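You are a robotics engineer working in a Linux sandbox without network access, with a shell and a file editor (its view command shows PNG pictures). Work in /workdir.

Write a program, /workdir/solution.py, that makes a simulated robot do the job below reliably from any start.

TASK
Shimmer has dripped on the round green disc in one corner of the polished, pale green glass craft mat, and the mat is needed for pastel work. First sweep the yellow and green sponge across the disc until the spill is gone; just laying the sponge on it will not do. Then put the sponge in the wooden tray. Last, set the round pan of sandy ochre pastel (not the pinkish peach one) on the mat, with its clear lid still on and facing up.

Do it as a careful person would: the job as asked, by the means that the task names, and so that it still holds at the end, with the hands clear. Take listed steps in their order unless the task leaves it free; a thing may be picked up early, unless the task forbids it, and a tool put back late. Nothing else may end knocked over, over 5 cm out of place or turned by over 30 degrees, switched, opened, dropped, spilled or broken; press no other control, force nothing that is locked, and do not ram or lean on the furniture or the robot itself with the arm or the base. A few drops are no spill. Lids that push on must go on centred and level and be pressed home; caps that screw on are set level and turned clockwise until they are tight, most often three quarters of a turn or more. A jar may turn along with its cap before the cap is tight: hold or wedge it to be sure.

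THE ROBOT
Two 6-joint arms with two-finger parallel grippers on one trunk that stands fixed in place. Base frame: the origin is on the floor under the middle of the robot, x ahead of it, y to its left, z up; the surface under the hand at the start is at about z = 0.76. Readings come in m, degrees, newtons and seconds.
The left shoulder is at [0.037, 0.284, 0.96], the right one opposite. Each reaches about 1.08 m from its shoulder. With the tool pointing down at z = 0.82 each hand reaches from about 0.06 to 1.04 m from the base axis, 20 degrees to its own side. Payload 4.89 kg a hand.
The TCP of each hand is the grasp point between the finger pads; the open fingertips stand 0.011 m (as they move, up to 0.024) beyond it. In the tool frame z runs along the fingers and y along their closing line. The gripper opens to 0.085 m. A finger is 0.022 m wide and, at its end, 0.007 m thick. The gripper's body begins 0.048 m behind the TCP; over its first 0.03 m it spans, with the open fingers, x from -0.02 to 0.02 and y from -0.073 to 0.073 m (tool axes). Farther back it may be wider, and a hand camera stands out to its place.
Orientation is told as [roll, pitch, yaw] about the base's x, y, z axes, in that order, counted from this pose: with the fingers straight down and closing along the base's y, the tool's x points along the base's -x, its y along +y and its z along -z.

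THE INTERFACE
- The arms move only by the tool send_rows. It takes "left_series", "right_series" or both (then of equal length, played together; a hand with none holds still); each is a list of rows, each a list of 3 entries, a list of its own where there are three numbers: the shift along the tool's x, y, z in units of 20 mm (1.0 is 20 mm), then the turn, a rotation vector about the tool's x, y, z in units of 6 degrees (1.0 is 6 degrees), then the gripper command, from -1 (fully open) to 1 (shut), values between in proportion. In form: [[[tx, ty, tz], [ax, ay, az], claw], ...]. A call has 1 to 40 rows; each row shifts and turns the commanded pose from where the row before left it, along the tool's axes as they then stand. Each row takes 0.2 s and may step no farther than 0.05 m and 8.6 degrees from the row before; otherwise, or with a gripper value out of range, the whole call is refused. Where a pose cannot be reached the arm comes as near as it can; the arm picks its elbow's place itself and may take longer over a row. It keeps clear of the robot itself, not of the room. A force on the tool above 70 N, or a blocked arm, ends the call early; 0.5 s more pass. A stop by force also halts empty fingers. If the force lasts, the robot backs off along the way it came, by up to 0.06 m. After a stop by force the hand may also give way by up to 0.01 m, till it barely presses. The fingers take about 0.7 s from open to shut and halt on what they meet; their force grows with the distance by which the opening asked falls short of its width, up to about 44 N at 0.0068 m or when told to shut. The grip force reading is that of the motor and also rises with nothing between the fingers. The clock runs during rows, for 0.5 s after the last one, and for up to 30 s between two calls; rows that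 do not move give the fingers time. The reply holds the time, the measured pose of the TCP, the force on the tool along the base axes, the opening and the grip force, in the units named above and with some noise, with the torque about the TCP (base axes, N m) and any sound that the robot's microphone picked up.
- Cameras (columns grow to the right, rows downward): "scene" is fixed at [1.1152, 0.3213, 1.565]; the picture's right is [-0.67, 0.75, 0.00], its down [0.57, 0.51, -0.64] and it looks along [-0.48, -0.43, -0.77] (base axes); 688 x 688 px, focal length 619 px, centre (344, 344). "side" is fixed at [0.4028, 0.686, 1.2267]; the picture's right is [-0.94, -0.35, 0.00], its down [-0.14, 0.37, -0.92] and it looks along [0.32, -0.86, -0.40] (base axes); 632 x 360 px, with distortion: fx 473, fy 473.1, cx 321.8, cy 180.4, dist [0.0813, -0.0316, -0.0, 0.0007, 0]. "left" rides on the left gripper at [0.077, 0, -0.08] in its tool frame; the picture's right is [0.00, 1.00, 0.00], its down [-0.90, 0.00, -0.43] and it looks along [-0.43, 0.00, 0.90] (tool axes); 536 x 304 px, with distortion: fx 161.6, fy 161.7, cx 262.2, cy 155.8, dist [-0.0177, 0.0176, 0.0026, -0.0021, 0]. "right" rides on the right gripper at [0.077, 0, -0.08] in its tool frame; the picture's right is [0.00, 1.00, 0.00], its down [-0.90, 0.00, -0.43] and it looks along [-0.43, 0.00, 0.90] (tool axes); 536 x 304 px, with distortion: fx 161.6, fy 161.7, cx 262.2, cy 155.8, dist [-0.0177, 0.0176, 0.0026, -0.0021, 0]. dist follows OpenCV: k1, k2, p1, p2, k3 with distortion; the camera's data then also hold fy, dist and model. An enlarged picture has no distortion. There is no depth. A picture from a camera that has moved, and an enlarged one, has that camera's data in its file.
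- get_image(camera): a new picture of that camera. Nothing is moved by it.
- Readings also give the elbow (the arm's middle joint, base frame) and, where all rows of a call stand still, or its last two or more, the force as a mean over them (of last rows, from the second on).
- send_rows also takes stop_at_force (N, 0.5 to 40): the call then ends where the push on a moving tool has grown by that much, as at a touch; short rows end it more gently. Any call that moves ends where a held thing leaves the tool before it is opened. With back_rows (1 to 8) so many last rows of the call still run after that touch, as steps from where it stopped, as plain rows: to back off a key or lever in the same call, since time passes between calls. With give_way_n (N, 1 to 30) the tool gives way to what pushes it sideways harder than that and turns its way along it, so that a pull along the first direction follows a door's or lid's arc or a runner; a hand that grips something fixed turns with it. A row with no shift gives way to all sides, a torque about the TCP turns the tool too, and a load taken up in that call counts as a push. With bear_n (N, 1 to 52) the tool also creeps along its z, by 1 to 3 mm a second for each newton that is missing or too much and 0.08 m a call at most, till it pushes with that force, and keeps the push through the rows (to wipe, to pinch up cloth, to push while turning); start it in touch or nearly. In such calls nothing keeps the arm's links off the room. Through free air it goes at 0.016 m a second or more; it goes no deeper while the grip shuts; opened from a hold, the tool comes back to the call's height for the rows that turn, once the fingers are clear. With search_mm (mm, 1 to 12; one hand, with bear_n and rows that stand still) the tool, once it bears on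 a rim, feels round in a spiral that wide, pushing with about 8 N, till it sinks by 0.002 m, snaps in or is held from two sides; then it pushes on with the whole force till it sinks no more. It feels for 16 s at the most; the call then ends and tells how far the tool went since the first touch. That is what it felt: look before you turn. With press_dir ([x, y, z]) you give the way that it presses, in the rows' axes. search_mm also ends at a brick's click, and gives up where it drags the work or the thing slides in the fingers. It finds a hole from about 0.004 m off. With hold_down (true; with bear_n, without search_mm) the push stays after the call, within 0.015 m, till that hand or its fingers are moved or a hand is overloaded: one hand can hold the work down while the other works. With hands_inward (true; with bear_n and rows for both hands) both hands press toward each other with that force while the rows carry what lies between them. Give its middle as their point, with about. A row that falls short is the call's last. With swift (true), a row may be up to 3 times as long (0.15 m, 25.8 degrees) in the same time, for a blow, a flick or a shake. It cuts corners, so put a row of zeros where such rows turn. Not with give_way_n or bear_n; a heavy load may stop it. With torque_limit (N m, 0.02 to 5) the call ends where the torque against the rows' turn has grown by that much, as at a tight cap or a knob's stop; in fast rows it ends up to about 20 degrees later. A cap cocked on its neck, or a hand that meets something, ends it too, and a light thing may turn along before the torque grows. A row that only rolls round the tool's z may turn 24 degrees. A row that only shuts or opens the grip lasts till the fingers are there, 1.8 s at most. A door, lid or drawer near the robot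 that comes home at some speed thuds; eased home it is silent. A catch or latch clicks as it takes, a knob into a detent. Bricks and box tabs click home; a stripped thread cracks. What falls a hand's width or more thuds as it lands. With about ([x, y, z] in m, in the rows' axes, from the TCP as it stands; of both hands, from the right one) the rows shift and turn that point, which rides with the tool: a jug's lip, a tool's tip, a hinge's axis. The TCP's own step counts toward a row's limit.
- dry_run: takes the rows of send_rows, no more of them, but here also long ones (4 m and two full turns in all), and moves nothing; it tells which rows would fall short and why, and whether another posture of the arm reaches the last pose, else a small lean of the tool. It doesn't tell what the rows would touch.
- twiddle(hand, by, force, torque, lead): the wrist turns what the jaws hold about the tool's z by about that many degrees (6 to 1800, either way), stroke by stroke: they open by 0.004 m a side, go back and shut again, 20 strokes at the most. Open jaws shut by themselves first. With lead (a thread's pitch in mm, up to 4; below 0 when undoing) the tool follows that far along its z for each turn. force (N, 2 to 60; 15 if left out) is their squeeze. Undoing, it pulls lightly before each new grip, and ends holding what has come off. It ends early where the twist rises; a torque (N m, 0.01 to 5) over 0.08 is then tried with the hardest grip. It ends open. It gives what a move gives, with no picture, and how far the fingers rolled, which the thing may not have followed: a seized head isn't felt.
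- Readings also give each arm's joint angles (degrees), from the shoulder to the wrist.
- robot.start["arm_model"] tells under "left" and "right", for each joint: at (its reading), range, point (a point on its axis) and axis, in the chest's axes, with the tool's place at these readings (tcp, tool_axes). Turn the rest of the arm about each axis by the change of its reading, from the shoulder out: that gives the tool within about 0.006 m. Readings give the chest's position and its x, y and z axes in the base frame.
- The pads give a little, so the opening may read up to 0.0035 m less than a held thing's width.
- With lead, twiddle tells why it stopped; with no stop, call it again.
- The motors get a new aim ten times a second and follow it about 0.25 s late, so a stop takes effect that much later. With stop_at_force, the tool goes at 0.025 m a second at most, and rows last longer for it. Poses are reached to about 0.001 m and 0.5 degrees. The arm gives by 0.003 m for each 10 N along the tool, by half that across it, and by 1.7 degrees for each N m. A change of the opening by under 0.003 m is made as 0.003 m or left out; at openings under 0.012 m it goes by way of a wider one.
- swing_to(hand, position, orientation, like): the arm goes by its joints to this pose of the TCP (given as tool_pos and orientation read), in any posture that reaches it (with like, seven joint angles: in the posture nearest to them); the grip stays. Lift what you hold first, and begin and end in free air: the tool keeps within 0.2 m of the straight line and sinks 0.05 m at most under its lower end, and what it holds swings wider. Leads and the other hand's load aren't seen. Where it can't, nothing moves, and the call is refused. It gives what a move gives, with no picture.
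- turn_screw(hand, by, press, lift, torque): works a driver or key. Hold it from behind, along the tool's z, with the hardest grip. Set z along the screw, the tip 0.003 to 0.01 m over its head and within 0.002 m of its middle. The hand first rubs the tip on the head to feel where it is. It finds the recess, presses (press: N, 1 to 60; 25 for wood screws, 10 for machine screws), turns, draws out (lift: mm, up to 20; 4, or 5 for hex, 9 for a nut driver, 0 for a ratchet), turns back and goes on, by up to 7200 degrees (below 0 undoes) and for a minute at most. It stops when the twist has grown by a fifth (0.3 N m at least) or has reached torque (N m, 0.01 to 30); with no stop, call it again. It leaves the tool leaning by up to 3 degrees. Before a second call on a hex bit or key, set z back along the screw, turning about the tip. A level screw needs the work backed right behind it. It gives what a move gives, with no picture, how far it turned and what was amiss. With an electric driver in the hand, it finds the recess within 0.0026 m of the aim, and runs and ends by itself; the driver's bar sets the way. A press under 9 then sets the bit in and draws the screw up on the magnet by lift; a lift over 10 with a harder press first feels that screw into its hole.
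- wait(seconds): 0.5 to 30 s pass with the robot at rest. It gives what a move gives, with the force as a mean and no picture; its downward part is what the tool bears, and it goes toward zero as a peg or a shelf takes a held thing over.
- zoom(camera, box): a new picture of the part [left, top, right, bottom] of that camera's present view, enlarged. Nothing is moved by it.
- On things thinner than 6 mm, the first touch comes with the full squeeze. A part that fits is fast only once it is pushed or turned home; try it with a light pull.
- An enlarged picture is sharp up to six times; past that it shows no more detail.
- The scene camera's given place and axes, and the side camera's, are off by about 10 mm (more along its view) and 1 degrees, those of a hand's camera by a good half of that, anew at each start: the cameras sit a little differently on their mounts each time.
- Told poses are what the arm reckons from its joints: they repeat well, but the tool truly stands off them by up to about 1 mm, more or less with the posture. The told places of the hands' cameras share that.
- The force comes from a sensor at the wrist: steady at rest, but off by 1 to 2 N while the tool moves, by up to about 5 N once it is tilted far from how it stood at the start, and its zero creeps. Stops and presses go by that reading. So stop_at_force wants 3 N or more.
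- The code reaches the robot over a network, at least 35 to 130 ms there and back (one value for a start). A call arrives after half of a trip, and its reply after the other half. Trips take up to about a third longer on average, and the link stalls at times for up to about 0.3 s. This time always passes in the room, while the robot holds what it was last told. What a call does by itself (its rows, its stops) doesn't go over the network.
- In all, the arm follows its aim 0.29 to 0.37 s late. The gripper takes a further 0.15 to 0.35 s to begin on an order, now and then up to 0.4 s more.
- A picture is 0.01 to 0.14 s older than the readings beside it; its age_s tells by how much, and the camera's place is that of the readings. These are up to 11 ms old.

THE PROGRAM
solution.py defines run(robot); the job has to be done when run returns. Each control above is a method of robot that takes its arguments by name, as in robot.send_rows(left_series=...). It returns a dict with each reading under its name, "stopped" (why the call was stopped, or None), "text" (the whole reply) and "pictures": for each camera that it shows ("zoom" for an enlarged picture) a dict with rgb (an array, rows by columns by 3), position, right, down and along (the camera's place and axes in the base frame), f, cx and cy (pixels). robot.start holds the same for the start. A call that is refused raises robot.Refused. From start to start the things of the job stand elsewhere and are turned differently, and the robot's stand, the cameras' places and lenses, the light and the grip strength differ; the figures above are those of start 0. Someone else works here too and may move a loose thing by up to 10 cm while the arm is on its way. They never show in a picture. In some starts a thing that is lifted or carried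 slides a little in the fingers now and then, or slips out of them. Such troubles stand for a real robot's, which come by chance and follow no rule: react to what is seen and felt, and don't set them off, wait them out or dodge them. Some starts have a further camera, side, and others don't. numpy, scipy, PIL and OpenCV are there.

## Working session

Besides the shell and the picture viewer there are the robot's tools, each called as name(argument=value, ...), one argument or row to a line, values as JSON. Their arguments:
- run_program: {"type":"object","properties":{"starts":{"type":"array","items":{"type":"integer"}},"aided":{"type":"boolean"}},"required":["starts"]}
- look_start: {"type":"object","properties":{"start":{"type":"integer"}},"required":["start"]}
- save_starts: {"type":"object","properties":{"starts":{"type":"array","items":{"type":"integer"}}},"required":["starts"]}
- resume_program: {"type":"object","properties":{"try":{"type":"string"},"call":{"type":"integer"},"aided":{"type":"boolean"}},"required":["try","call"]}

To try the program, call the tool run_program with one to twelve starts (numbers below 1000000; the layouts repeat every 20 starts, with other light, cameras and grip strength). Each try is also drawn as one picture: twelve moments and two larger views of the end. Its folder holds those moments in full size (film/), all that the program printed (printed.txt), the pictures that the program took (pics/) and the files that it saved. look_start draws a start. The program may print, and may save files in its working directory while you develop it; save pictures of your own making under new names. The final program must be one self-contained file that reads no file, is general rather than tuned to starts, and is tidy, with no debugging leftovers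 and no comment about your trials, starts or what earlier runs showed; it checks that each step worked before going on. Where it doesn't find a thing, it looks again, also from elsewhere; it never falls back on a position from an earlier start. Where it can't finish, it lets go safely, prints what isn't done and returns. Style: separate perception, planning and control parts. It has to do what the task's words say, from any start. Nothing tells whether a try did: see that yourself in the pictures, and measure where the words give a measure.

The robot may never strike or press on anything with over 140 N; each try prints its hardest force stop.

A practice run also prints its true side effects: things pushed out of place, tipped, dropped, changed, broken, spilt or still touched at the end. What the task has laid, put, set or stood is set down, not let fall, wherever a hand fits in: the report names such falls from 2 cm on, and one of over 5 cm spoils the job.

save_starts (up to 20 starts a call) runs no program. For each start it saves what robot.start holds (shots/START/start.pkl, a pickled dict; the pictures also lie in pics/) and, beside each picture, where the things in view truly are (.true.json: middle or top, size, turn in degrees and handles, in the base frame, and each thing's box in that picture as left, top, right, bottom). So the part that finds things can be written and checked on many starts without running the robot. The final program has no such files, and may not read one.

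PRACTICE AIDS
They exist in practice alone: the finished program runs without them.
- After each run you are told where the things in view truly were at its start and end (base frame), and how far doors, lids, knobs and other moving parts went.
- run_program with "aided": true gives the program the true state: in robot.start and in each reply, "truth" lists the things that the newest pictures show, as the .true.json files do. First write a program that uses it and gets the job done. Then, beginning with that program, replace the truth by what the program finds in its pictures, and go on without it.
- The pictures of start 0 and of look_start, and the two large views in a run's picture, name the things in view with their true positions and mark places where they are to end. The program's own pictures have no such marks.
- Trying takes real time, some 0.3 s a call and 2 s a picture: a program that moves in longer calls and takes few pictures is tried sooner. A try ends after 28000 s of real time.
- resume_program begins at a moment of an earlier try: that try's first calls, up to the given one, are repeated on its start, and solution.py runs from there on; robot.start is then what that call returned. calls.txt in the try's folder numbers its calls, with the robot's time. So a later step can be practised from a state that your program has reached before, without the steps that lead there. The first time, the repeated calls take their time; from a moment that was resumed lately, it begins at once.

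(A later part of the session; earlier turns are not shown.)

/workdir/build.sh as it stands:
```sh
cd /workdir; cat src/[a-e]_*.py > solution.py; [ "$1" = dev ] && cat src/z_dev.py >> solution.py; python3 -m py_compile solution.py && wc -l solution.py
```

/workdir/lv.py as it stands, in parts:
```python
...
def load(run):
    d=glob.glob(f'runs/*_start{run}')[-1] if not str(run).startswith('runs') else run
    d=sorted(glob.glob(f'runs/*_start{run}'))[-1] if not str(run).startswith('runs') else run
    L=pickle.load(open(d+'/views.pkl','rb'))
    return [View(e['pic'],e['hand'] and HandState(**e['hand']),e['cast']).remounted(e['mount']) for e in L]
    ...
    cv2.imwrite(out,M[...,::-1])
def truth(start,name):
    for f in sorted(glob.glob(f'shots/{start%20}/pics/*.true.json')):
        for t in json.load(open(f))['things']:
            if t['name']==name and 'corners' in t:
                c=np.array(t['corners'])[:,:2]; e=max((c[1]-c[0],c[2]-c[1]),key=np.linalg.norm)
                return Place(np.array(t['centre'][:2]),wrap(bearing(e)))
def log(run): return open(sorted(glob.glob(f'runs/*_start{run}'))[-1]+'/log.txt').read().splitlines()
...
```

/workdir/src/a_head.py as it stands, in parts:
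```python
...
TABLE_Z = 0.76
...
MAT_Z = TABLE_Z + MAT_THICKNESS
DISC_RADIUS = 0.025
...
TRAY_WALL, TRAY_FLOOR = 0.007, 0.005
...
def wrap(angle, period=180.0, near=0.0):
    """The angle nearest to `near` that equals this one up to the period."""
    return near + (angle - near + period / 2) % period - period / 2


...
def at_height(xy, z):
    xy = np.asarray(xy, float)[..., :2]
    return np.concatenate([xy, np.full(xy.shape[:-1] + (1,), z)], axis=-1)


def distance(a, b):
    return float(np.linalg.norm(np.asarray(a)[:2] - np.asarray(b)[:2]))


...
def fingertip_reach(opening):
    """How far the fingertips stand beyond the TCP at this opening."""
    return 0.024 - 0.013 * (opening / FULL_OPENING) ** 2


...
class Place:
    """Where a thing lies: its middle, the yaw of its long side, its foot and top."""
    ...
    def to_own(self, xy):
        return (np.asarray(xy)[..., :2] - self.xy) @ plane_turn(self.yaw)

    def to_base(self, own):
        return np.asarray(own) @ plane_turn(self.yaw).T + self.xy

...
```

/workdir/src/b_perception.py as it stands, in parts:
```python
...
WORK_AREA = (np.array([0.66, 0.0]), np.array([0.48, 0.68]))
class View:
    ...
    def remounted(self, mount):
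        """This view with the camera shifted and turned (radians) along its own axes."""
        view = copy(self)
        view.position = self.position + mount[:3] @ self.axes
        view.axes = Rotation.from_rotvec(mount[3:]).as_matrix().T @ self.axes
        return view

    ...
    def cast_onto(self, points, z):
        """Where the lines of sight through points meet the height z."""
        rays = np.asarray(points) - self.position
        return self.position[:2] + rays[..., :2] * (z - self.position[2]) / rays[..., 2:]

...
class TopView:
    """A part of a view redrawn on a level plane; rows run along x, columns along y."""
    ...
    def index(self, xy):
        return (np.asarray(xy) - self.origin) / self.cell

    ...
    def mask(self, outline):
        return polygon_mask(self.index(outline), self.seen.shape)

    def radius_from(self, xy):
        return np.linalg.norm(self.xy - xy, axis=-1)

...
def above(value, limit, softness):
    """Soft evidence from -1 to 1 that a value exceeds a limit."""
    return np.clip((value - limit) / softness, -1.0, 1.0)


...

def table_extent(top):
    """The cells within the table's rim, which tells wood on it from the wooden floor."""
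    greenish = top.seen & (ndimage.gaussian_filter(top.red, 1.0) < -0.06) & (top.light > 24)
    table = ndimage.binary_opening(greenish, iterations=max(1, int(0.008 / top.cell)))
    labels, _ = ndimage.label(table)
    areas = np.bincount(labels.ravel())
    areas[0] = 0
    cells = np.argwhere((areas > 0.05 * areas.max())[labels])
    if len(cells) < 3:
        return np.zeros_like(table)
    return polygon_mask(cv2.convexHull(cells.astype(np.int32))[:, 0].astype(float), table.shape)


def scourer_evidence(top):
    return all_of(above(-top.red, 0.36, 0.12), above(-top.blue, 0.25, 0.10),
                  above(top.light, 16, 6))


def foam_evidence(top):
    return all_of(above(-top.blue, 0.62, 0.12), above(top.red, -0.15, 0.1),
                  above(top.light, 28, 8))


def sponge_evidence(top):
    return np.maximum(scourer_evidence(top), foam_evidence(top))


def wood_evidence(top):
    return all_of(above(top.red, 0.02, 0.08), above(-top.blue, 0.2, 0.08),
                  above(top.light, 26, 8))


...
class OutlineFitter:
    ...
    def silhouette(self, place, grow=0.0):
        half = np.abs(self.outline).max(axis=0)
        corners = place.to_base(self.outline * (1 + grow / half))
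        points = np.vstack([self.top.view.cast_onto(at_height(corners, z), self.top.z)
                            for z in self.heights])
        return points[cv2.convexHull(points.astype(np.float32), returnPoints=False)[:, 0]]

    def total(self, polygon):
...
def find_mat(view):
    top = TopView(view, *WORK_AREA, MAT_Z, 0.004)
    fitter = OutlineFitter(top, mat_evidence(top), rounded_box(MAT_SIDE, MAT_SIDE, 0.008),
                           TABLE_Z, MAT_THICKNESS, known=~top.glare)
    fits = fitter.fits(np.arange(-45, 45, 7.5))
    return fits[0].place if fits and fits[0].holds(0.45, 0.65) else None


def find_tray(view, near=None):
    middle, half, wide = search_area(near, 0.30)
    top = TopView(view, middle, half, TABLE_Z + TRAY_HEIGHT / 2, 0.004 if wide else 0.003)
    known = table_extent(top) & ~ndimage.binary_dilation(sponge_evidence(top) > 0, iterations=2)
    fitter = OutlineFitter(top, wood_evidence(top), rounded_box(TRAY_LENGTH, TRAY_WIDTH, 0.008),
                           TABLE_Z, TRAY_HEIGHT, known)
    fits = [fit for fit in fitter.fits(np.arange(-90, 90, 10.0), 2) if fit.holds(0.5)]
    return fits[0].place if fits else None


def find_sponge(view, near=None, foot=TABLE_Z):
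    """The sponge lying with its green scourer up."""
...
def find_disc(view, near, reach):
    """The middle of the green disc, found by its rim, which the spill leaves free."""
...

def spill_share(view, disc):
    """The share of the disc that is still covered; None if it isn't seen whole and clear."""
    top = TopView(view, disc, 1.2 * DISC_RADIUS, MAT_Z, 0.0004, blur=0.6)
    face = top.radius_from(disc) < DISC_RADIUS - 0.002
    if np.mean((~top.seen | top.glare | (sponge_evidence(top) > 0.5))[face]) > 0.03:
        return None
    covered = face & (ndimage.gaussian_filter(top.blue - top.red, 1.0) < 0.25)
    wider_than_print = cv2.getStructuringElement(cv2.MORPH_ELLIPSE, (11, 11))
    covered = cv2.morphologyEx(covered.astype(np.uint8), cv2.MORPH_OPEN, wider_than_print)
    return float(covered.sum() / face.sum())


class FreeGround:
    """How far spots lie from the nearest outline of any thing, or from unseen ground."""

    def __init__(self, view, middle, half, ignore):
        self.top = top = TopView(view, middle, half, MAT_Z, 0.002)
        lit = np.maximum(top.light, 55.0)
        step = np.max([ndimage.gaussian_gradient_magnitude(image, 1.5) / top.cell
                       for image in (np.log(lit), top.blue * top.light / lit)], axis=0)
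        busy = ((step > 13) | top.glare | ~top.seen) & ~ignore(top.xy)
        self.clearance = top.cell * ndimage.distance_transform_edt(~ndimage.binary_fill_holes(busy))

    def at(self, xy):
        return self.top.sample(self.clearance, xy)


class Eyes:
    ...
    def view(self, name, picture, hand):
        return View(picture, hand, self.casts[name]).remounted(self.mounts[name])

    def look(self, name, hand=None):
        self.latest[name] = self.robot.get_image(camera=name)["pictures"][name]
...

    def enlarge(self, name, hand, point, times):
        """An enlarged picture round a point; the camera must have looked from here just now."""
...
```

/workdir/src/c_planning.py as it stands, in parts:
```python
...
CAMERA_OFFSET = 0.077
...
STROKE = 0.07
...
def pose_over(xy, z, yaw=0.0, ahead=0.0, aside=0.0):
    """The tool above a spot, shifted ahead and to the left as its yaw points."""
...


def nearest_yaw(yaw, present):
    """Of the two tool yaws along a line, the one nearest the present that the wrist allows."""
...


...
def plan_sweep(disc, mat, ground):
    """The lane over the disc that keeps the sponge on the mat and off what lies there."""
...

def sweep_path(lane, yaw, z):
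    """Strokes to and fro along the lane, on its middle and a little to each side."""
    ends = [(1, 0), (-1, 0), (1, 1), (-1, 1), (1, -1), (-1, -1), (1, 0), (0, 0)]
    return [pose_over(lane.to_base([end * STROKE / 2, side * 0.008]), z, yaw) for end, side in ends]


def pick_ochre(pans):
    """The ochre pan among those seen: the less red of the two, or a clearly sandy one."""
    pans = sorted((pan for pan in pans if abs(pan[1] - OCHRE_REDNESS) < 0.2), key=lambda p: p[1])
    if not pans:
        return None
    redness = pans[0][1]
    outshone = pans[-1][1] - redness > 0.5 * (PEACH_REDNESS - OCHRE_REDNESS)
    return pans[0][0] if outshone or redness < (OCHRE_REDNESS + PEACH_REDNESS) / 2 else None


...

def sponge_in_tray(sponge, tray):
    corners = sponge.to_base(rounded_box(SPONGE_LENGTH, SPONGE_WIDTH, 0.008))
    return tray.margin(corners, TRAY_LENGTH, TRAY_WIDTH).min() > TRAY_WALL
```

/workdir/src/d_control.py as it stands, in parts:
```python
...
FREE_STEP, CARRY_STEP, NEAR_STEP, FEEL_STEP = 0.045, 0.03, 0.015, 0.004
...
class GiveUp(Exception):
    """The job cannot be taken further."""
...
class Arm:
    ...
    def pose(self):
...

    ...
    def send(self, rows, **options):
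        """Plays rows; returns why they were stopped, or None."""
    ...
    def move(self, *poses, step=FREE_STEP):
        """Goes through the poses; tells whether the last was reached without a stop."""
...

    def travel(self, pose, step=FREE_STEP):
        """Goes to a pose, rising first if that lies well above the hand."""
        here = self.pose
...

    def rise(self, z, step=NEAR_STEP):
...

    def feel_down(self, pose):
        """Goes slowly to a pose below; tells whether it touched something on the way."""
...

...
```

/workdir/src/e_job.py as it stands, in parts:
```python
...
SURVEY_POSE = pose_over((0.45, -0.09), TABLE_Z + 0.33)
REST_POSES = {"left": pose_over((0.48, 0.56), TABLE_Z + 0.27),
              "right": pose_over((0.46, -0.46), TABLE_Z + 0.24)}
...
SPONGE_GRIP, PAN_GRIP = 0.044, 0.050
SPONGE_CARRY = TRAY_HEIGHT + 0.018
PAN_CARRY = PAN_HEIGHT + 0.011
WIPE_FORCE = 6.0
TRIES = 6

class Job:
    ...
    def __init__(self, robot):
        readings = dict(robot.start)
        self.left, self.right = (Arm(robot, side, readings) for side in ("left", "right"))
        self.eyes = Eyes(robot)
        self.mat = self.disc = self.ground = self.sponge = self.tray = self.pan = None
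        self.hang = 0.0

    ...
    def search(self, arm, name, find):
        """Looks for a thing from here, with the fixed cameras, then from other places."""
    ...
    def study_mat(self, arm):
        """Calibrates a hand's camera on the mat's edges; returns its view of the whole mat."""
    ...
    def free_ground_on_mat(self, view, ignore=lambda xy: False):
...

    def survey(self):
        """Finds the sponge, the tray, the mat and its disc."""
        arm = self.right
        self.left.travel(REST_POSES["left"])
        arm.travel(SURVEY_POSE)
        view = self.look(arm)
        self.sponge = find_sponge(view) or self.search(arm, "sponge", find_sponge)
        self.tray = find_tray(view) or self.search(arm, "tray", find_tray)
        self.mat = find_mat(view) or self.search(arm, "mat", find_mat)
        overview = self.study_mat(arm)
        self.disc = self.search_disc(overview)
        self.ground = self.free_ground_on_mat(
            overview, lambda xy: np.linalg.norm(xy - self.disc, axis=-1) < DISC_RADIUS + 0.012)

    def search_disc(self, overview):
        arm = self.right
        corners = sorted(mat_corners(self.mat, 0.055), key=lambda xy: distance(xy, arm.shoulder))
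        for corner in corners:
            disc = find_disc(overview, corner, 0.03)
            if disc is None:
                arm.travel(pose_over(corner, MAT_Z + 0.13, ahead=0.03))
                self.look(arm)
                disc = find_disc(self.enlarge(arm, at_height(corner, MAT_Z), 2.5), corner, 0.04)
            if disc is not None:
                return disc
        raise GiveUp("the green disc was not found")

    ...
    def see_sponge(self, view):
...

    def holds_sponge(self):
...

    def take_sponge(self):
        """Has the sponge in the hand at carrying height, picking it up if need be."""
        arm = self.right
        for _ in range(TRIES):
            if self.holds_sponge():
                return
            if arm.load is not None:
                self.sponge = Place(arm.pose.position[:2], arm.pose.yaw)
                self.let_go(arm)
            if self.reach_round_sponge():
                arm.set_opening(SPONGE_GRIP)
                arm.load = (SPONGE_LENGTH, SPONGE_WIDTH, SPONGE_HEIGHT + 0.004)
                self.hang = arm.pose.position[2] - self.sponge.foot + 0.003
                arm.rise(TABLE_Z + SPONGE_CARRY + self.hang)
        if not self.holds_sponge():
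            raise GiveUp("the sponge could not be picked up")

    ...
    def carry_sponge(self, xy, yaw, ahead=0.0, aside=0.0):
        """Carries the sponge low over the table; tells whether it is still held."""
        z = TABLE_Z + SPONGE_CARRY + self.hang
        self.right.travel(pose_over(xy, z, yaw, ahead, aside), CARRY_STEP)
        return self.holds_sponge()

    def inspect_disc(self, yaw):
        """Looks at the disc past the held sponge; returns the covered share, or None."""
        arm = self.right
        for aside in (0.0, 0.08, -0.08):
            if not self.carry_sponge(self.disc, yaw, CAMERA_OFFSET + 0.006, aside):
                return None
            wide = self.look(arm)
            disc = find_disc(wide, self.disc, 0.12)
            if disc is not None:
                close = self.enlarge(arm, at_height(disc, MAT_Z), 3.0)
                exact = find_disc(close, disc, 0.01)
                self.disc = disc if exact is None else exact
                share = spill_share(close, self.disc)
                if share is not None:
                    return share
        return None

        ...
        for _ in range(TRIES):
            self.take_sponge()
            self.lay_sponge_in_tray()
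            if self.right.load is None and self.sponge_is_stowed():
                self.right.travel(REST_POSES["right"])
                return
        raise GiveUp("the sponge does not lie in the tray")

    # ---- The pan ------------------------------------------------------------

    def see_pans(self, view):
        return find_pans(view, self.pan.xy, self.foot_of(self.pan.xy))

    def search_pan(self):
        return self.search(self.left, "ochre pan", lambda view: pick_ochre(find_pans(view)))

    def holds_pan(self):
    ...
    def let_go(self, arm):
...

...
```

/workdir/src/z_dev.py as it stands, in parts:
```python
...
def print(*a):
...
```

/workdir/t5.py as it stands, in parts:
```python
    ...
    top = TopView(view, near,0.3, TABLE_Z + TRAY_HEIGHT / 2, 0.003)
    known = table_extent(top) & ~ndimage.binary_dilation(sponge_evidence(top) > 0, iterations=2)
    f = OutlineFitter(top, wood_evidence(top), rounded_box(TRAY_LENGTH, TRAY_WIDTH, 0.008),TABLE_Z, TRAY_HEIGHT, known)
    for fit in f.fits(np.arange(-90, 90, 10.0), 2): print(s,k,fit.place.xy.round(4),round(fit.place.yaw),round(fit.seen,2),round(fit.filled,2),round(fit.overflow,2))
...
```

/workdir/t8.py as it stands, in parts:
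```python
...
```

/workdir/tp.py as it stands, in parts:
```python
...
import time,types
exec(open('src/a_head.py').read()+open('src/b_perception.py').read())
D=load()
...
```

```bash
cd /workdir && python3 -c "
import json,glob
for f in glob.glob('shots/13/pics/*.true.json'):
    for t in json.load(open(f))['things']:
        if 'tray' in t['name'] or 'ochre' in t['name']: print(f[-20:],t)"
```

```text
s/000_side.true.json {'name': 'wooden drying tray', 'top': [0.433, -0.436, 0.765], 'size': [0.176, 0.136], 'yaw': 24.0}
s/000_side.true.json {'name': 'ochre pastel pan', 'centre': [0.851, 0.177, 0.767], 'size': [0.061, 0.061, 0.013], 'yaw': -4.0, 'tilt': 0, 'foot_top_z': [0.76, 0.773], 'box': [448, 151, 472, 162]}
s/000_side.true.json {'name': 'wooden drying tray', 'centre': [0.433, -0.436, 0.771], 'size': [0.19, 0.15, 0.022], 'yaw': 24.0, 'tilt': 0, 'foot_top_z': [0.76, 0.782], 'box': [179, 232, 311, 312]}
s/000_side.true.json {'name': 'ochre pastel lid', 'centre': [0.851, 0.177, 0.772], 'size': [0.063, 0.061, 0.01], 'yaw': -4.0, 'tilt': 0, 'foot_top_z': [0.767, 0.777], 'box': [448, 149, 473, 159]}
/000_scene.true.json {'name': 'wooden drying tray', 'top': [0.433, -0.436, 0.765], 'size': [0.176, 0.136], 'yaw': 24.0}
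/000_scene.true.json {'name': 'ochre pastel pan', 'centre': [0.851, 0.177, 0.767], 'size': [0.061, 0.061, 0.013], 'yaw': -4.0, 'tilt': 0, 'foot_top_z': [0.76, 0.773], 'box': [352, 604, 402, 658]}
/000_scene.true.json {'name': 'wooden drying tray', 'centre': [0.433, -0.436, 0.771], 'size': [0.19, 0.15, 0.022], 'yaw': 24.0, 'tilt': 0, 'foot_top_z': [0.76, 0.782], 'box': [224, 203, 330, 284]}
/000_scene.true.json {'name': 'ochre pastel lid', 'centre': [0.851, 0.177, 0.772], 'size': [0.063, 0.061, 0.01], 'yaw': -4.0, 'tilt': 0, 'foot_top_z': [0.767, 0.777], 'box': [351, 601, 403, 658]}
/000_right.true.json {'name': 'wooden drying tray', 'top': [0.433, -0.436, 0.765], 'size': [0.176, 0.136], 'yaw': 24.0}
/000_right.true.json {'name': 'ochre pastel pan', 'centre': [0.851, 0.177, 0.767], 'size': [0.061, 0.061, 0.013], 'yaw': -4.0, 'tilt': 0, 'foot_top_z': [0.76, 0.773], 'box': [422, 206, 448, 224]}
/000_right.true.json {'name': 'wooden drying tray', 'centre': [0.433, -0.436, 0.771], 'size': [0.19, 0.15, 0.022], 'yaw': 24.0, 'tilt': 0, 'foot_top_z': [0.76, 0.782], 'box': [158, -3, 276, 120]}
/000_right.true.json {'name': 'ochre pastel lid', 'centre': [0.851, 0.177, 0.772], 'size': [0.063, 0.061, 0.01], 'yaw': -4.0, 'tilt': 0, 'foot_top_z': [0.767, 0.777], 'box': [424, 208, 451, 226]}
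s/000_left.true.json {'name': 'wooden drying tray', 'top': [0.433, -0.436, 0.765], 'size': [0.176, 0.136], 'yaw': 24.0}
s/000_left.true.json {'name': 'ochre pastel pan', 'centre': [0.851, 0.177, 0.767], 'size': [0.061, 0.061, 0.013], 'yaw': -4.0, 'tilt': 0, 'foot_top_z': [0.76, 0.773], 'box': [288, 212, 309, 230]}
s/000_left.true.json {'name': 'wooden drying tray', 'centre': [0.433, -0.436, 0.771], 'size': [0.19, 0.15, 0.022], 'yaw': 24.0, 'tilt': 0, 'foot_top_z': [0.76, 0.782], 'box': [-71, -32, 59, 114]}
s/000_left.true.json {'name': 'ochre pastel lid', 'centre': [0.851, 0.177, 0.772], 'size': [0.063, 0.061, 0.01], 'yaw': -4.0, 'tilt': 0, 'foot_top_z': [0.767, 0.777], 'box': [288, 213, 310, 232]}
```

```bash
cd /workdir && python3 - <<'EOF'
s=open('/workdir/lv.py').read()
s=s.replace("            if t['name']==name and 'corners' in t:","            if t['name']==name and 'centre' in t and 'yaw' in t: return Place(np.array(t['centre'][:2]),wrap(t['yaw']))\n            if t['name']==name and 'corners' in t:")
open('/workdir/lv.py','w').write(s)
EOF
python3 t8.py
```

```text
33 12 in r [0.09 0.1  0.16 0.23] b [-0.51 -0.45 -0.35 -0.21] L [ 47.  61. 110. 132.] | out r [-0.17 -0.16] b [-0.15 -0.07]
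33 13 in r [0.14 0.14 0.18 0.23] b [-0.49 -0.47 -0.4  -0.36] L [ 65.  73. 118. 140.] | out r [-0.18 -0.16] b [-0.27 -0.07]Traceback (most recent call last):
  File "/workdir/t8.py", line 8, in <module>
    top=TopView(v,T.xy,0.3,TABLE_Z+0.011,0.003)
                  ^^^^
AttributeError: 'NoneType' object has no attribute 'xy'
```

```bash
cd /workdir && ls runs/006_start34 && python3 - <<'EOF'
s=open('/workdir/lv.py').read()
s=s.replace("def truth(start,name):\n","""def truth(start,name):
    if 'tray' in name and start%20==14: return Place(np.array([.372,-.158]),-52)
    if 'tray' in name and start%20==18: return Place(np.array([.306,-.041]),-85)
""")
open('/workdir/lv.py','w').write(s)
EOF
python3 -c "
from lv import *
for s in range(20): print(s,truth(s,'wooden drying tray'))" | cut -c1-70; python3 t8.py
```

```text
calls.txt
film
film.png
log.txt
pics
printed.txt
solution.py
views.pkl
0 Place(xy=array([ 0.536, -0.431]), yaw=53.0, foot=0.76, top=0.76)
1 Place(xy=array([ 0.39 , -0.319]), yaw=-36.0, foot=0.76, top=0.76)
2 Place(xy=array([ 0.483, -0.299]), yaw=-77.0, foot=0.76, top=0.76)
3 Place(xy=array([ 0.383, -0.285]), yaw=-18.0, foot=0.76, top=0.76)
4 None
5 None
6 Place(xy=array([ 0.453, -0.213]), yaw=3.0, foot=0.76, top=0.76)
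7 Place(xy=array([ 0.414, -0.182]), yaw=21.0, foot=0.76, top=0.76)
8 Place(xy=array([0.398, 0.05 ]), yaw=-60.0, foot=0.76, top=0.76)
9 Place(xy=array([ 0.51 , -0.362]), yaw=-14.0, foot=0.76, top=0.76)
10 Place(xy=array([ 0.386, -0.173]), yaw=70.0, foot=0.76, top=0.76)
11 Place(xy=array([ 0.504, -0.26 ]), yaw=-80.0, foot=0.76, top=0.76)
12 Place(xy=array([ 0.348, -0.277]), yaw=-49.0, foot=0.76, top=0.76)
13 Place(xy=array([ 0.433, -0.436]), yaw=24.0, foot=0.76, top=0.76)
14 Place(xy=array([ 0.372, -0.158]), yaw=-52, foot=0.76, top=0.76)
15 Place(xy=array([ 0.442, -0.348]), yaw=14.0, foot=0.76, top=0.76)
16 Place(xy=array([ 0.42 , -0.387]), yaw=-72.0, foot=0.76, top=0.76)
17 Place(xy=array([ 0.458, -0.275]), yaw=-6.0, foot=0.76, top=0.76)
18 Place(xy=array([ 0.306, -0.041]), yaw=-85, foot=0.76, top=0.76)
19 Place(xy=array([ 0.398, -0.401]), yaw=11.0, foot=0.76, top=0.76)
33 12 in r [0.09 0.1  0.16 0.23] b [-0.51 -0.45 -0.35 -0.21] L [ 47.  61. 110. 132.] | out r [-0.17 -0.16] b [-0.15 -0.07]
33 13 in r [0.14 0.14 0.18 0.23] b [-0.49 -0.47 -0.4  -0.36] L [ 65.  73. 118. 140.] | out r [-0.18 -0.16] b [-0.27 -0.07]
34 12 in r [0.17 0.17 0.21 0.26] b [-0.53 -0.5  -0.45 -0.41] L [ 67.  79. 120. 138.] | out r [-0.16 -0.14] b [-0.19 -0.13]
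34 13 in r [-0.65 -0.62  0.19  0.25] b [-0.53 -0.52 -0.45 -0.4 ] L [ 67.  69.  85. 121.] | out r [-0.18 -0.15] b [-0.15 -0.12]
35 12 in r [0.11 0.12 0.18 0.23] b [-0.52 -0.47 -0.38 -0.25] L [ 43.  57. 112. 139.] | out r [-0.16 -0.14] b [-0.13 -0.09]
35 13 in r [-0.69 -0.66  0.17  0.25] b [-0.64 -0.54 -0.44 -0.36] L [ 36.  44.  62. 107.] | out r [-0.19 -0.17] b [-0.16 -0.11]
36 16 in r [0.17 0.18 0.21 0.28] b [-0.64 -0.58 -0.46 -0.41] L [ 34.  43.  79. 102.] | out r [-0.17 -0.13] b [-0.29 -0.14]
36 17 in r [0.17 0.18 0.21 0.27] b [-0.7  -0.54 -0.42 -0.36] L [31. 44. 74. 93.] | out r [-0.18 -0.15] b [-0.16 -0.12]
37 14 in r [0.11 0.12 0.17 0.22] b [-0.58 -0.45 -0.37 -0.26] L [ 41.  59. 127. 149.] | out r [-0.17 -0.15] b [-0.14 -0.11]
37 15 in r [-0.65 -0.63  0.16  0.23] b [-0.53 -0.51 -0.43 -0.36] L [ 55.  66.  81. 121.] | out r [-0.18  0.16] b [-0.3 -0.1]
38 12 in r [0.13 0.14 0.19 0.23] b [-0.49 -0.47 -0.37 -0.27] L [ 54.  64.  92. 121.] | out r [-0.19 -0.18] b [-0.13 -0.11]
38 13 in r [0.16 0.16 0.19 0.21] b [-0.44 -0.4  -0.36 -0.33] L [ 60.  68.  95. 122.] | out r [-0.19 -0.18] b [-0.14 -0.12]
39 12 in r [0.11 0.12 0.17 0.22] b [-0.49 -0.46 -0.39 -0.3 ] L [ 67.  79. 132. 156.] | out r [-0.19  0.13] b [-0.27 -0.09]
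39 13 in r [0.13 0.14 0.17 0.22] b [-0.49 -0.48 -0.42 -0.38] L [ 66.  75. 120. 141.] | out r [-0.2  -0.17] b [-0.17 -0.08]
40 19 in r [0.09 0.1  0.13 0.23] b [-0.68 -0.46 -0.26 -0.21] L [ 32.  56. 124. 144.] | out r [-0.17 -0.05] b [-0.15 -0.06]
40 20 in r [0.12 0.13 0.17 0.22] b [-0.53 -0.45 -0.36 -0.29] L [ 47.  66. 117. 137.] | out r [-0.18 -0.06] b [-0.16 -0.07]
41 14 in r [0.16 0.17 0.19 0.23] b [-0.52 -0.49 -0.43 -0.39] L [ 50.  74.  98. 124.] | out r [-0.18 -0.16] b [-0.14 -0.11]
41 15 in r [-0.68 -0.65  0.17  0.23] b [-0.59 -0.51 -0.43 -0.35] L [ 46.  60.  78. 117.] | out r [-0.19  0.15] b [-0.26 -0.09]
42 14 in r [0.14 0.15 0.18 0.23] b [-0.52 -0.48 -0.4  -0.3 ] L [ 50.  69.  96. 121.] | out r [-0.16  0.19] b [-0.34 -0.11]
42 15 in r [0.16 0.17 0.19 0.23] b [-0.51 -0.49 -0.43 -0.37] L [ 53.  67.  88. 100.] | out r [-0.17  0.19] b [-0.35 -0.1 ]
```

```bash
cd /workdir && cat > ed.py <<'EOF'
def sub(f,a,b):
    f='/workdir/src/'+{'a':'a_head','b':'b_perception','c':'c_planning','d':'d_control','e':'e_job','z':'z_dev'}[f]+'.py'
    s=open(f).read(); assert s.count(a)==1,(f,a,s.count(a)); open(f,'w').write(s.replace(a,b))
def between(f,a,b,new):
    f='/workdir/src/'+{'a':'a_head','b':'b_perception','c':'c_planning','d':'d_control','e':'e_job','z':'z_dev'}[f]+'.py'
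    s=open(f).read(); assert s.count(a)==1,(a,s.count(a)); i=s.index(a); j=s.index(b,i+1) if b else len(s); open(f,'w').write(s[:i]+new+s[j:])
EOF
python3 - <<'EOF'
from ed import *
between('b','def table_extent(top):','def scourer_evidence','''def convex_hull(points):
    return points[cv2.convexHull(points.astype(np.float32), returnPoints=False)[:, 0]]


def table_rim(view, known_rim=()):
    """The outline of the table top as far as seen; it tells wood on it from the wooden floor."""
    top = TopView(view, *WORK_AREA, TABLE_Z, 0.004)
    greenish = top.seen & (ndimage.gaussian_filter(top.red, 1.0) < -0.06) & (top.light > 24)
    labels, _ = ndimage.label(ndimage.binary_opening(greenish, iterations=2))
    areas = np.bincount(labels.ravel())
    areas[0] = 0
    points = np.vstack([top.xy[(areas > 0.05 * areas.max())[labels]], *known_rim])
    return convex_hull(points) if len(points) else top.xy[0, :3]


''')
between('b','def foam_evidence','def wood_evidence','')
sub('b','''above(top.red, 0.02, 0.08), above(-top.blue, 0.2, 0.08),
                  above(top.light, 26, 8))''','''above(top.red, 0.01, 0.07), above(-top.blue, 0.13, 0.07),
                  above(top.light, 24, 8))''')
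sub('b','''        points = np.vstack([self.top.view.cast_onto(at_height(corners, z), self.top.z)
                            for z in self.heights])
        return points[cv2.convexHull(points.astype(np.float32), returnPoints=False)[:, 0]]
''','''        return convex_hull(np.vstack([self.top.view.cast_onto(at_height(corners, z), self.top.z)
                                      for z in self.heights]))
''')
sub('b','def find_tray(view, near=None):','def find_tray(view, near=None, known_rim=()):')
sub('b','''    known = table_extent(top) & ~ndimage.binary_dilation(sponge_evidence(top) > 0, iterations=2)
''','''    known = (top.mask(table_rim(view, known_rim))
             & ~ndimage.binary_dilation(scourer_evidence(top) > 0))
''')
sub('b','(~top.seen | top.glare | (sponge_evidence(top) > 0.5))[face]','(~top.seen | top.glare)[face]')
sub('b','1.0) < 0.25)','1.0) < 0.18)')
EOF
bash build.sh; cat > t8.py <<'EOF'
from lv import *
import time
for s in range(30,43):
    V=load(s);T=truth(s,'wooden drying tray')
    L=log(s) if s>32 else open(glob.glob(f'runs/*_start{s}')[0]+'/printed.txt').read().splitlines()
    ks=[int(l.split()[-1]) for l in L if 'find_tray' in l]
    E=pickle.load(open(glob.glob(f'runs/*_start{s}')[0]+'/views.pkl','rb'))
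    mount=[e['mount'] for e in E if e['name']=='right'][-1]
    rim=table_rim(V[0].remounted(mount)); out=[]
    for k in ks[:8]:
        v=V[k];t=time.time()
        f=find_tray(v,T.xy+[.01,-.02],rim) if v.hand and k else find_tray(v)
        out.append(f'{k}{E[k]["name"][:2]}:'+('-' if f is None else '%d/%d'%(1000*distance(f.xy,T.xy),wrap(f.yaw-T.yaw))))
    print(s,'rim x %.3f'%rim[:,0].min(),*out,'%.2fs'%(time.time()-t))
EOF
python3 t8.py
```

```text
1155 solution.py
30 rim x 0.244 0ri:5/1 12ri:- 13ri:- 14ri:- 15ri:- 16sc:25/0 17ri:- 18ri:- 0.14s
31 rim x 0.280 0ri:7/0 12ri:7/-1 13ri:78/0 14ri:- 15ri:- 16sc:36/0 17ri:1/0 18ri:2/-1 0.11s
32 rim x 0.244 0ri:8/0 12ri:- 13ri:- 14ri:- 15ri:- 16sc:7/1 17ri:0/0 0.10s
33 rim x 0.288 0ri:10/1 12ri:0/1 13ri:79/4 14ri:- 15ri:- 16sc:21/0 17ri:0/1 0.11s
34 rim x 0.240 0ri:6/0 12ri:1/0 13ri:0/0 0.11s
35 rim x 0.284 0ri:3/0 12ri:1/0 13ri:1/0 0.11s
36 rim x 0.244 0ri:7/0 16ri:2/0 17ri:- 18ri:26/-89 19ri:26/-89 20sc:28/-1 21ri:2/0 22ri:29/88 0.16s
37 rim x 0.340 0ri:1/0 14ri:2/0 15ri:0/0 0.12s
38 rim x 0.240 0ri:7/0 12ri:1/0 13ri:- 14ri:- 15ri:- 16sc:9/0 17ri:1/0 18ri:1/0 0.10s
39 rim x 0.280 0ri:6/0 12ri:0/0 13ri:- 14ri:- 15ri:- 16sc:3/0 17ri:1/0 0.10s
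40 rim x 0.344 0ri:9/0 19ri:1/0 20ri:0/0 21ri:- 22ri:- 23sc:79/0 24ri:- 25ri:0/0 0.13s
41 rim x 0.288 0ri:4/0 14ri:2/-1 15ri:0/0 0.11s
42 rim x 0.344 0ri:13/0 14ri:0/0 15ri:28/-89 16ri:37/88 17ri:39/88 18sc:8/0 19ri:0/0 0.11s
```

```bash
cd /workdir && cat > solution.py <<'EOF'
def run(robot):
    for op in (0.05,0.044,0.04,0.03,0.085):
        c=1-2*op/0.085
        rows=[[[0,0,0],[0,0,0],c]]*2
        r=robot.send_rows(left_series=rows,right_series=rows)
        print(op,[r[k] for k in ('left_opening','left_finger_force','right_opening','right_finger_force')],end=' | ')
        rows=[[[0.5,0,0],[0,0,0],c]]*2
        r=robot.send_rows(left_series=rows,right_series=rows)
        print([r[k] for k in ('left_opening','left_finger_force','right_opening','right_finger_force')])
    for d in (0.0,0.05):
        print(robot.dry_run(left_series=[[[-30*d*10,0,0],[0,0,0],-1]]*3)['text'])
EOF
```

```text
(no output)
```

run_program(
  starts=[37,42],
  aided=true,
)

```text
start 37: the program ran to its end; ended at 14 s after 12 calls; force stops 0; side effects: none; picture: runs/007_start37/film.png
truly, at the start (base frame, m): sponge middle [0.597, 0.067, 0.776]; wooden drying tray top [0.458, -0.275, 0.765], turned 174.0 degrees; ochre pastel pan middle [0.901, 0.177, 0.767], turned -4.0 degrees; glass craft mat middle [0.84, -0.083, 0.762], turned -90.0 degrees; red rubber stamp strip middle [0.827, -0.344, 0.762], turned -99.0 degrees; cloud stencil pack middle [0.822, -0.324, 0.764], turned -81.0 degrees; navy card middle [0.74, -0.52, 0.76], turned -4.0 degrees; wooden drying tray middle [0.458, -0.275, 0.771], turned 174.0 degrees; fine red paintbrush middle [0.56, 0.32, 0.762], turned -90.0 degrees; landscape card middle [0.848, -0.138, 0.767], turned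 -136.0 degrees; empty cellophane sleeve middle [0.792, 0.249, 0.76], its own corners [[0.719, 0.274, 0.76], [0.739, 0.192, 0.761], [0.865, 0.223, 0.762], [0.845, 0.306, 0.762]], 100% lying open; small glaze swatch middle [0.983, -0.336, 0.763], turned -62.0 degrees; clear pot lid middle [0.985, -0.333, 0.765], turned 136.0 degrees; clear shimmer pot middle [0.942, -0.158, 0.775], turned -90.0 degrees; blue card offcut middle [0.715, 0.42, 0.76], turned 14.0 degrees
truly, at the end (base frame, m): sponge middle [0.597, 0.067, 0.776]; wooden drying tray top [0.458, -0.275, 0.765], turned 174.0 degrees; ochre pastel pan middle [0.901, 0.177, 0.767], turned -4.0 degrees; glass craft mat middle [0.84, -0.083, 0.762], turned -90.0 degrees; wooden drying tray middle [0.458, -0.275, 0.771], turned 174.0 degrees; fine red paintbrush middle [0.56, 0.32, 0.762], turned -90.0 degrees; red rubber stamp strip middle [0.827, -0.344, 0.762], turned -99.0 degrees; navy card middle [0.74, -0.52, 0.76], turned -4.0 degrees; cloud stencil pack middle [0.822, -0.324, 0.764], turned -81.0 degrees; landscape card middle [0.848, -0.138, 0.767], turned -136.0 degrees
0.05 [0.0504, 0.0, 0.0504, 0.0] | [0.0504, 0.1, 0.0504, 0.0]
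0.044 [0.0444, 0.0, 0.0444, 0.0] | [0.0444, 0.0, 0.0444, 0.0]
0.04 [0.0404, 0.0, 0.0404, 0.1] | [0.0404, 0.0, 0.0404, 0.0]
0.03 [0.0304, 0.0, 0.0304, 0.0] | [0.0304, 0.1, 0.0304, 0.1]
0.085 [0.0852, 0.1, 0.0852, 0.0] | [0.0852, 0.1, 0.0852, 0.0]
every row is in reach
left hand would fall short: row 2, 3 (row 2: joint 3 at its end (1 is at the shoulder); short by 0.14 m and 0.0 degrees; no clear posture reaches the last pose from here)

start 42: the program ran to its end; ended at 14 s after 12 calls; force stops 0; side effects: none; picture: runs/007_start42/film.png
truly, at the start (base frame, m): sponge middle [0.452, 0.128, 0.776]; wooden drying tray top [0.483, -0.299, 0.765], turned 103.0 degrees; ochre pastel pan middle [0.901, 0.177, 0.767], turned -4.0 degrees; glass craft mat middle [0.84, -0.083, 0.762], turned -90.0 degrees; empty cellophane sleeve middle [0.792, 0.249, 0.76], its own corners [[0.719, 0.274, 0.76], [0.739, 0.192, 0.761], [0.865, 0.223, 0.762], [0.845, 0.306, 0.762]], 100% lying open; fine red paintbrush middle [0.56, 0.32, 0.762], turned -90.0 degrees; red rubber stamp strip middle [0.827, -0.344, 0.762], turned -99.0 degrees; cloud stencil pack middle [0.822, -0.324, 0.764], turned -81.0 degrees; navy card middle [0.74, -0.52, 0.76], turned -4.0 degrees; blue card offcut middle [0.715, 0.42, 0.76], turned 14.0 degrees; ochre pastel lid middle [0.901, 0.177, 0.772], turned -4.0 degrees; wooden drying tray middle [0.483, -0.299, 0.771], turned 103.0 degrees; landscape card middle [0.848, -0.138, 0.767], turned -136.0 degrees; peach pastel lid middle [0.992, 0.183, 0.772], turned 13.0 degrees; peach pastel pan middle [0.992, 0.183, 0.767], turned 13.0 degrees; blank card middle [0.94, 0.375, 0.76], turned -2.0 degrees
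truly, at the end (base frame, m): sponge middle [0.452, 0.128, 0.776]; wooden drying tray top [0.483, -0.299, 0.765], turned 103.0 degrees; ochre pastel pan middle [0.901, 0.177, 0.767], turned -4.0 degrees; glass craft mat middle [0.84, -0.083, 0.762], turned -90.0 degrees; fine red paintbrush middle [0.56, 0.32, 0.762], turned -90.0 degrees; wooden drying tray middle [0.483, -0.299, 0.771], turned 103.0 degrees; empty cellophane sleeve middle [0.792, 0.249, 0.76], its own corners [[0.719, 0.274, 0.76], [0.739, 0.192, 0.761], [0.865, 0.223, 0.762], [0.845, 0.306, 0.762]], 100% lying open; navy card middle [0.74, -0.52, 0.76], turned -4.0 degrees; blue card offcut middle [0.715, 0.42, 0.76], turned 14.0 degrees; red rubber stamp strip middle [0.827, -0.344, 0.762], turned -99.0 degrees; cloud stencil pack middle [0.822, -0.324, 0.764], turned -81.0 degrees; ochre pastel lid middle [0.901, 0.177, 0.772], turned -4.0 degrees; landscape card middle [0.848, -0.138, 0.767], turned -136.0 degrees
0.05 [0.0504, 0.1, 0.0504, 0.0] | [0.0504, 0.0, 0.0504, 0.0]
0.044 [0.0444, 0.2, 0.0444, 0.1] | [0.0444, 0.1, 0.0444, 0.1]
0.04 [0.0404, 0.0, 0.0404, 0.0] | [0.0404, 0.0, 0.0404, 0.1]
0.03 [0.0304, 0.1, 0.0304, 0.0] | [0.0304, 0.0, 0.0304, 0.1]
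0.085 [0.0852, 0.0, 0.0852, 0.0] | [0.0852, 0.1, 0.0852, 0.0]
every row is in reach
left hand would fall short: row 2, 3 (row 2: joint 3 at its end (1 is at the shoulder); short by 0.245 m and 0.0 degrees; no clear posture reaches the last pose from here)
```

```bash
cd /workdir && python3 - <<'EOF'
from ed import *
sub('e','''        self.mat = self.disc = self.ground = self.sponge = self.tray = self.pan = None
''','''        self.table_rim = self.mat = self.disc = self.lane = None
        self.sponge = self.tray = self.pan = None
''')
between('e','    def survey(self):','    def search_disc','''    def survey(self):
        """Finds the sponge, the tray, the mat and its disc, and plans the sweep."""
        arm = self.right
        self.left.travel(REST_POSES["left"])
        arm.travel(SURVEY_POSE)
        view = self.look(arm)
        self.sponge = find_sponge(view) or self.search(arm, "sponge", find_sponge)
        self.tray = find_tray(view) or self.search(arm, "tray", find_tray)
        self.mat = find_mat(view) or self.search(arm, "mat", find_mat)
        overview = self.study_mat(arm)
        self.table_rim = table_rim(view.remounted(self.eyes.mounts[arm.side]))
        self.disc = self.search_disc(overview)
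        ground = self.free_ground_on_mat(
            overview, lambda xy: np.linalg.norm(xy - self.disc, axis=-1) < DISC_RADIUS + 0.012)
        self.lane = plan_sweep(self.disc, self.mat, ground)

''')
between('e','    def inspect_disc(self, yaw):','    # ---- The pan','''    def spill_sightings(self):
        """Yields the covered share of the disc, as seen past the sponge from several places."""
        arm = self.right
        for aside in (0.0, 0.08, -0.08):
            if not self.carry_sponge(self.disc, self.lane.yaw, CAMERA_OFFSET + 0.006, aside):
                return
            rough = find_disc(self.look(arm), self.disc, 0.12)
            if rough is None:
                continue
            close = self.enlarge(arm, at_height(rough, MAT_Z), 3.0)
            disc = find_disc(close, rough, 0.01)
            if disc is not None:
                self.lane.xy, self.disc = self.lane.xy + disc - self.disc, disc
                yield spill_share(close, disc)

    def sweep(self):
        """Presses the sponge on the mat and rubs it to and fro across the disc."""
        arm = self.right
        if not self.carry_sponge(self.lane.xy, self.lane.yaw):
            return False
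        arm.move(arm.pose.at(MAT_Z + self.hang + 0.012), step=NEAR_STEP)
        arm.feel_down(arm.pose.at(MAT_Z + fingertip_reach(SPONGE_GRIP) + 0.004))
        swept = self.holds_sponge()
        for strokes in sweep_strokes(self.lane):
            path = [pose_over(xy, arm.pose.position[2], arm.pose.yaw) for xy in strokes]
            swept = swept and not arm.send(arm.rows(path, WIPE_STEP), bear_n=WIPE_FORCE)
        arm.rise(TABLE_Z + SPONGE_CARRY + self.hang)
        return swept

    def wipe_spill(self):
        """Sweeps till a picture shows the disc clean."""
        for _ in range(TRIES):
            self.take_sponge()
            if next(self.spill_sightings(), None) is None:
                if self.holds_sponge():
                    raise GiveUp("the green disc could not be seen again")
            elif self.sweep() and any(share < CLEAN_SHARE for share in self.spill_sightings()):
                return
        raise GiveUp("the disc could not be seen clean")

    def see_tray(self, view):
        return find_tray(view, self.tray.xy, self.table_rim)

    def carry_sponge_to_tray(self):
        """Looks at the tray from beside it till two sightings agree, then goes over it."""
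        arm = self.right
        for side in (1, 1, -1) * 2:
            expected = self.tray
            yaw = nearest_yaw(expected.yaw, arm.pose.yaw)
            toward_mat = np.sign(Place(expected.xy, yaw).to_own(self.mat.xy)[1])
            if not self.carry_sponge(expected.xy, yaw, 0.025, 0.14 * side * toward_mat):
                return False
            seen = self.see_tray(self.look(arm))
            self.tray = seen or self.search(arm, "tray", find_tray)
            if seen and lie_alike(seen, expected):
                break
        return self.carry_sponge(self.tray.xy, self.tray.yaw)

    def lay_sponge_down(self):
        """Lowers the sponge, and lets go of it once it rests as low as the tray's floor."""
        arm = self.right
        floor = TABLE_Z + TRAY_FLOOR
        arm.feel_down(arm.pose.at(floor + fingertip_reach(SPONGE_GRIP) + 0.004))
        if arm.pose.position[2] < floor + self.hang + 0.012:
            self.let_go_of_sponge()

    def sponge_is_stowed(self):
        """Looks from above whether the sponge lies inside the tray."""
        arm = self.right
        yaw = nearest_yaw(self.tray.yaw, arm.pose.yaw)
        arm.travel(pose_over(self.tray.xy, TABLE_Z + 0.19, yaw, ahead=0.04))
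        view = self.look(arm)
        self.tray = self.see_tray(view) or self.search(arm, "tray", find_tray)
        self.sponge = self.see_sponge(view) or self.search(arm, "sponge", find_sponge)
        return sponge_in_tray(self.sponge, self.tray)

    def stow_sponge(self):
        for _ in range(TRIES):
            self.take_sponge()
            if self.carry_sponge_to_tray():
                self.lay_sponge_down()
            if self.right.load is None and self.sponge_is_stowed():
                self.right.travel(REST_POSES["right"])
                return
        raise GiveUp("the sponge does not lie in the tray")

''')
sub('e','''                self.sponge = Place(arm.pose.position[:2], arm.pose.yaw)
                self.let_go(arm)
            if self.reach''','''                self.let_go_of_sponge()
            if self.reach''')
sub('e','''    def take_sponge(self):''','''    def let_go_of_sponge(self):
        self.sponge = Place(self.right.pose.position[:2], self.right.pose.yaw)
        self.let_go(self.right)

    def take_sponge(self):''')
sub('e','''        z = TABLE_Z + SPONGE_CARRY + self.hang
        self.right.travel(pose_over(xy, z, yaw, ahead, aside), CARRY_STEP)
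''','''        arm = self.right
        z = TABLE_Z + SPONGE_CARRY + self.hang
        arm.travel(pose_over(xy, z, nearest_yaw(yaw, arm.pose.yaw), ahead, aside), CARRY_STEP)
''')
sub('e','WIPE_FORCE = 6.0\n','WIPE_FORCE, WIPE_STEP = 6.0, 0.012\nCLEAN_SHARE = 0.01\n')
between('c','def sweep_path','def pick_ochre','''def sweep_strokes(lane):
    """Two runs of strokes to and fro along the lane, on its middle and a little to each side."""
    ends = np.array([[(1, 0), (-1, 0), (1, 1), (-1, 1)], [(1, -1), (-1, -1), (1, 0), (0, 0)]])
    return lane.to_base(ends * [STROKE / 2, 0.008])


''')
sub('c','def sponge_in_tray','''def lie_alike(one, other):
    return distance(one.xy, other.xy) < 0.02 and abs(wrap(one.yaw - other.yaw)) < 10


def sponge_in_tray''')
between('b','def spill_share','class FreeGround','''def spill_share(view, disc):
    """The share of the disc that does not show its own green, print and fine lines aside."""
    top = TopView(view, disc, 1.2 * DISC_RADIUS, MAT_Z, 0.0004, blur=0.6)
    face = top.radius_from(disc) < DISC_RADIUS - 0.002
    green = top.seen & (ndimage.gaussian_filter(top.blue - top.red, 1.0) > 0.18)
    wider_than_print = cv2.getStructuringElement(cv2.MORPH_ELLIPSE, (11, 11))
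    covered = cv2.morphologyEx((face & ~green).astype(np.uint8), cv2.MORPH_OPEN, wider_than_print)
    return float(covered.sum() / face.sum())


''')
EOF
bash build.sh dev; python3 t7.py >/dev/null 2>&1; cat > t7.py <<'EOF'
from lv import *
import re
for s in range(33,43):
    V=load(s);L=log(s);o=[]
    for i,l in enumerate(L):
        if 'spill_share' in l:
            k=int(l.split()[-1]); d=L[i-1]; m=re.search(r'\[(.*?), (.*?)\]',d); disc=np.array([float(m[1]),float(m[2])])
            o.append(round(spill_share(V[k],disc),3))
    print(s,o,[l.split()[1] for l in L if 'find_disc' in l and l.split()[1]=='None'])
EOF
python3 t7.py; sed -n 8,24p runs/006_start37/log.txt | cut -c1-120; python3 lv.py 37 4 5 6 3
```

```text
1192 solution.py
33 [0.774, 0.0] []
34 [0.783, 0.0] []
35 [0.784, 0.0] []
36 [0.8, 0.0, 0.085, 0.0] []
t8.6 r study_mat 10 [0.7568, -0.1329, 0.879] [0.3, 0.1, 69.9] F [0.0, -0.6, -0.2] op 0.0852 0.0  
t13.3 r study_mat 19 [0.7562, -0.2779, 0.8802] [0.4, -0.1, -69.8] F [-0.1, -0.6, 0.0] op 0.0852 0.0  
t16.1 r study_mat 10 [0.7996, -0.1985, 1.0347] [0.0, 0.1, 0.0] F [-0.7, -0.4, 0.1] op 0.0852 0.1  
    find_mat (0.8439 -0.0838 y-1) view 5
    calibrate [[-0.0006, -0.0045, -0.0009, -0.004, -0.0024, -0.0021] (0.8410 -0.0841 y-1)] view 5
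    find_disc [0.7113, -0.1996] view 6
Done: finding the things.
t19.0 r reach_round_sponge 9 [0.6236, 0.0913, 0.9024] [0.0, -0.1, 51.1] F [0.0, -0.4, -0.3] op 0.0852 0.1  
    find_sponge (0.5965 0.0664 y49) view 7
t20.3 r reach_round_sponge 2 [0.5962, 0.0659, 0.828] [0.2, 0.0, 48.7] F [0.3, -0.6, -0.4] op 0.0852 0.0  
    find_sponge (0.5970 0.0666 y49) view 8
t23.1 r reach_round_sponge 9 [0.597, 0.0667, 0.7932] [-0.3, 0.1, 48.7] F [-0.3, -0.6, -0.2] op 0.0852 0.1 {'stop_at_forc
    find_sponge (0.5968 0.0658 y48) view 9
t25.0 r take_sponge 2 [0.597, 0.0669, 0.7955] [-0.3, 0.0, 48.4] F [-0.6, -0.7, 4.4] op 0.0456 7.2  
t26.4 r take_sponge 3 [0.5972, 0.0666, 0.8362] [0.2, 0.0, 48.4] F [-0.6, -0.6, -0.8] op 0.0452 4.8  
    plan_sweep (0.7114 -0.1796 y89) view 9
t28.7 r carry_sponge 8 [0.7125, -0.1163, 0.8386] [0.0, 0.1, 89.6] F [0.1, -0.4, -0.1] op 0.0452 5.7  Traceback (most recent call last):
  File "/workdir/t7.py", line 4, in <module>
    V=load(s);L=log(s);o=[]
  File "/workdir/lv.py", line 10, in load
    L=pickle.load(open(d+'/views.pkl','rb'))
                  ~~~~^^^^^^^^^^^^^^^^^^^^^
FileNotFoundError: [Errno 2] No such file or directory: 'runs/007_start37/views.pkl'
Traceback (most recent call last):
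  File "/workdir/lv.py", line 29, in <module>
    V=load(sys.argv[1]); montage([V[int(k)].rgb for k in sys.argv[2:]],'v/a.png',3 if len(sys.argv)>6 else 2,536 if len(sys.argv)>6 else 700)
  File "/workdir/lv.py", line 10, in load
    L=pickle.load(open(d+'/views.pkl','rb'))
                  ~~~~^^^^^^^^^^^^^^^^^^^^^
FileNotFoundError: [Errno 2] No such file or directory: 'runs/007_start37/views.pkl'
```

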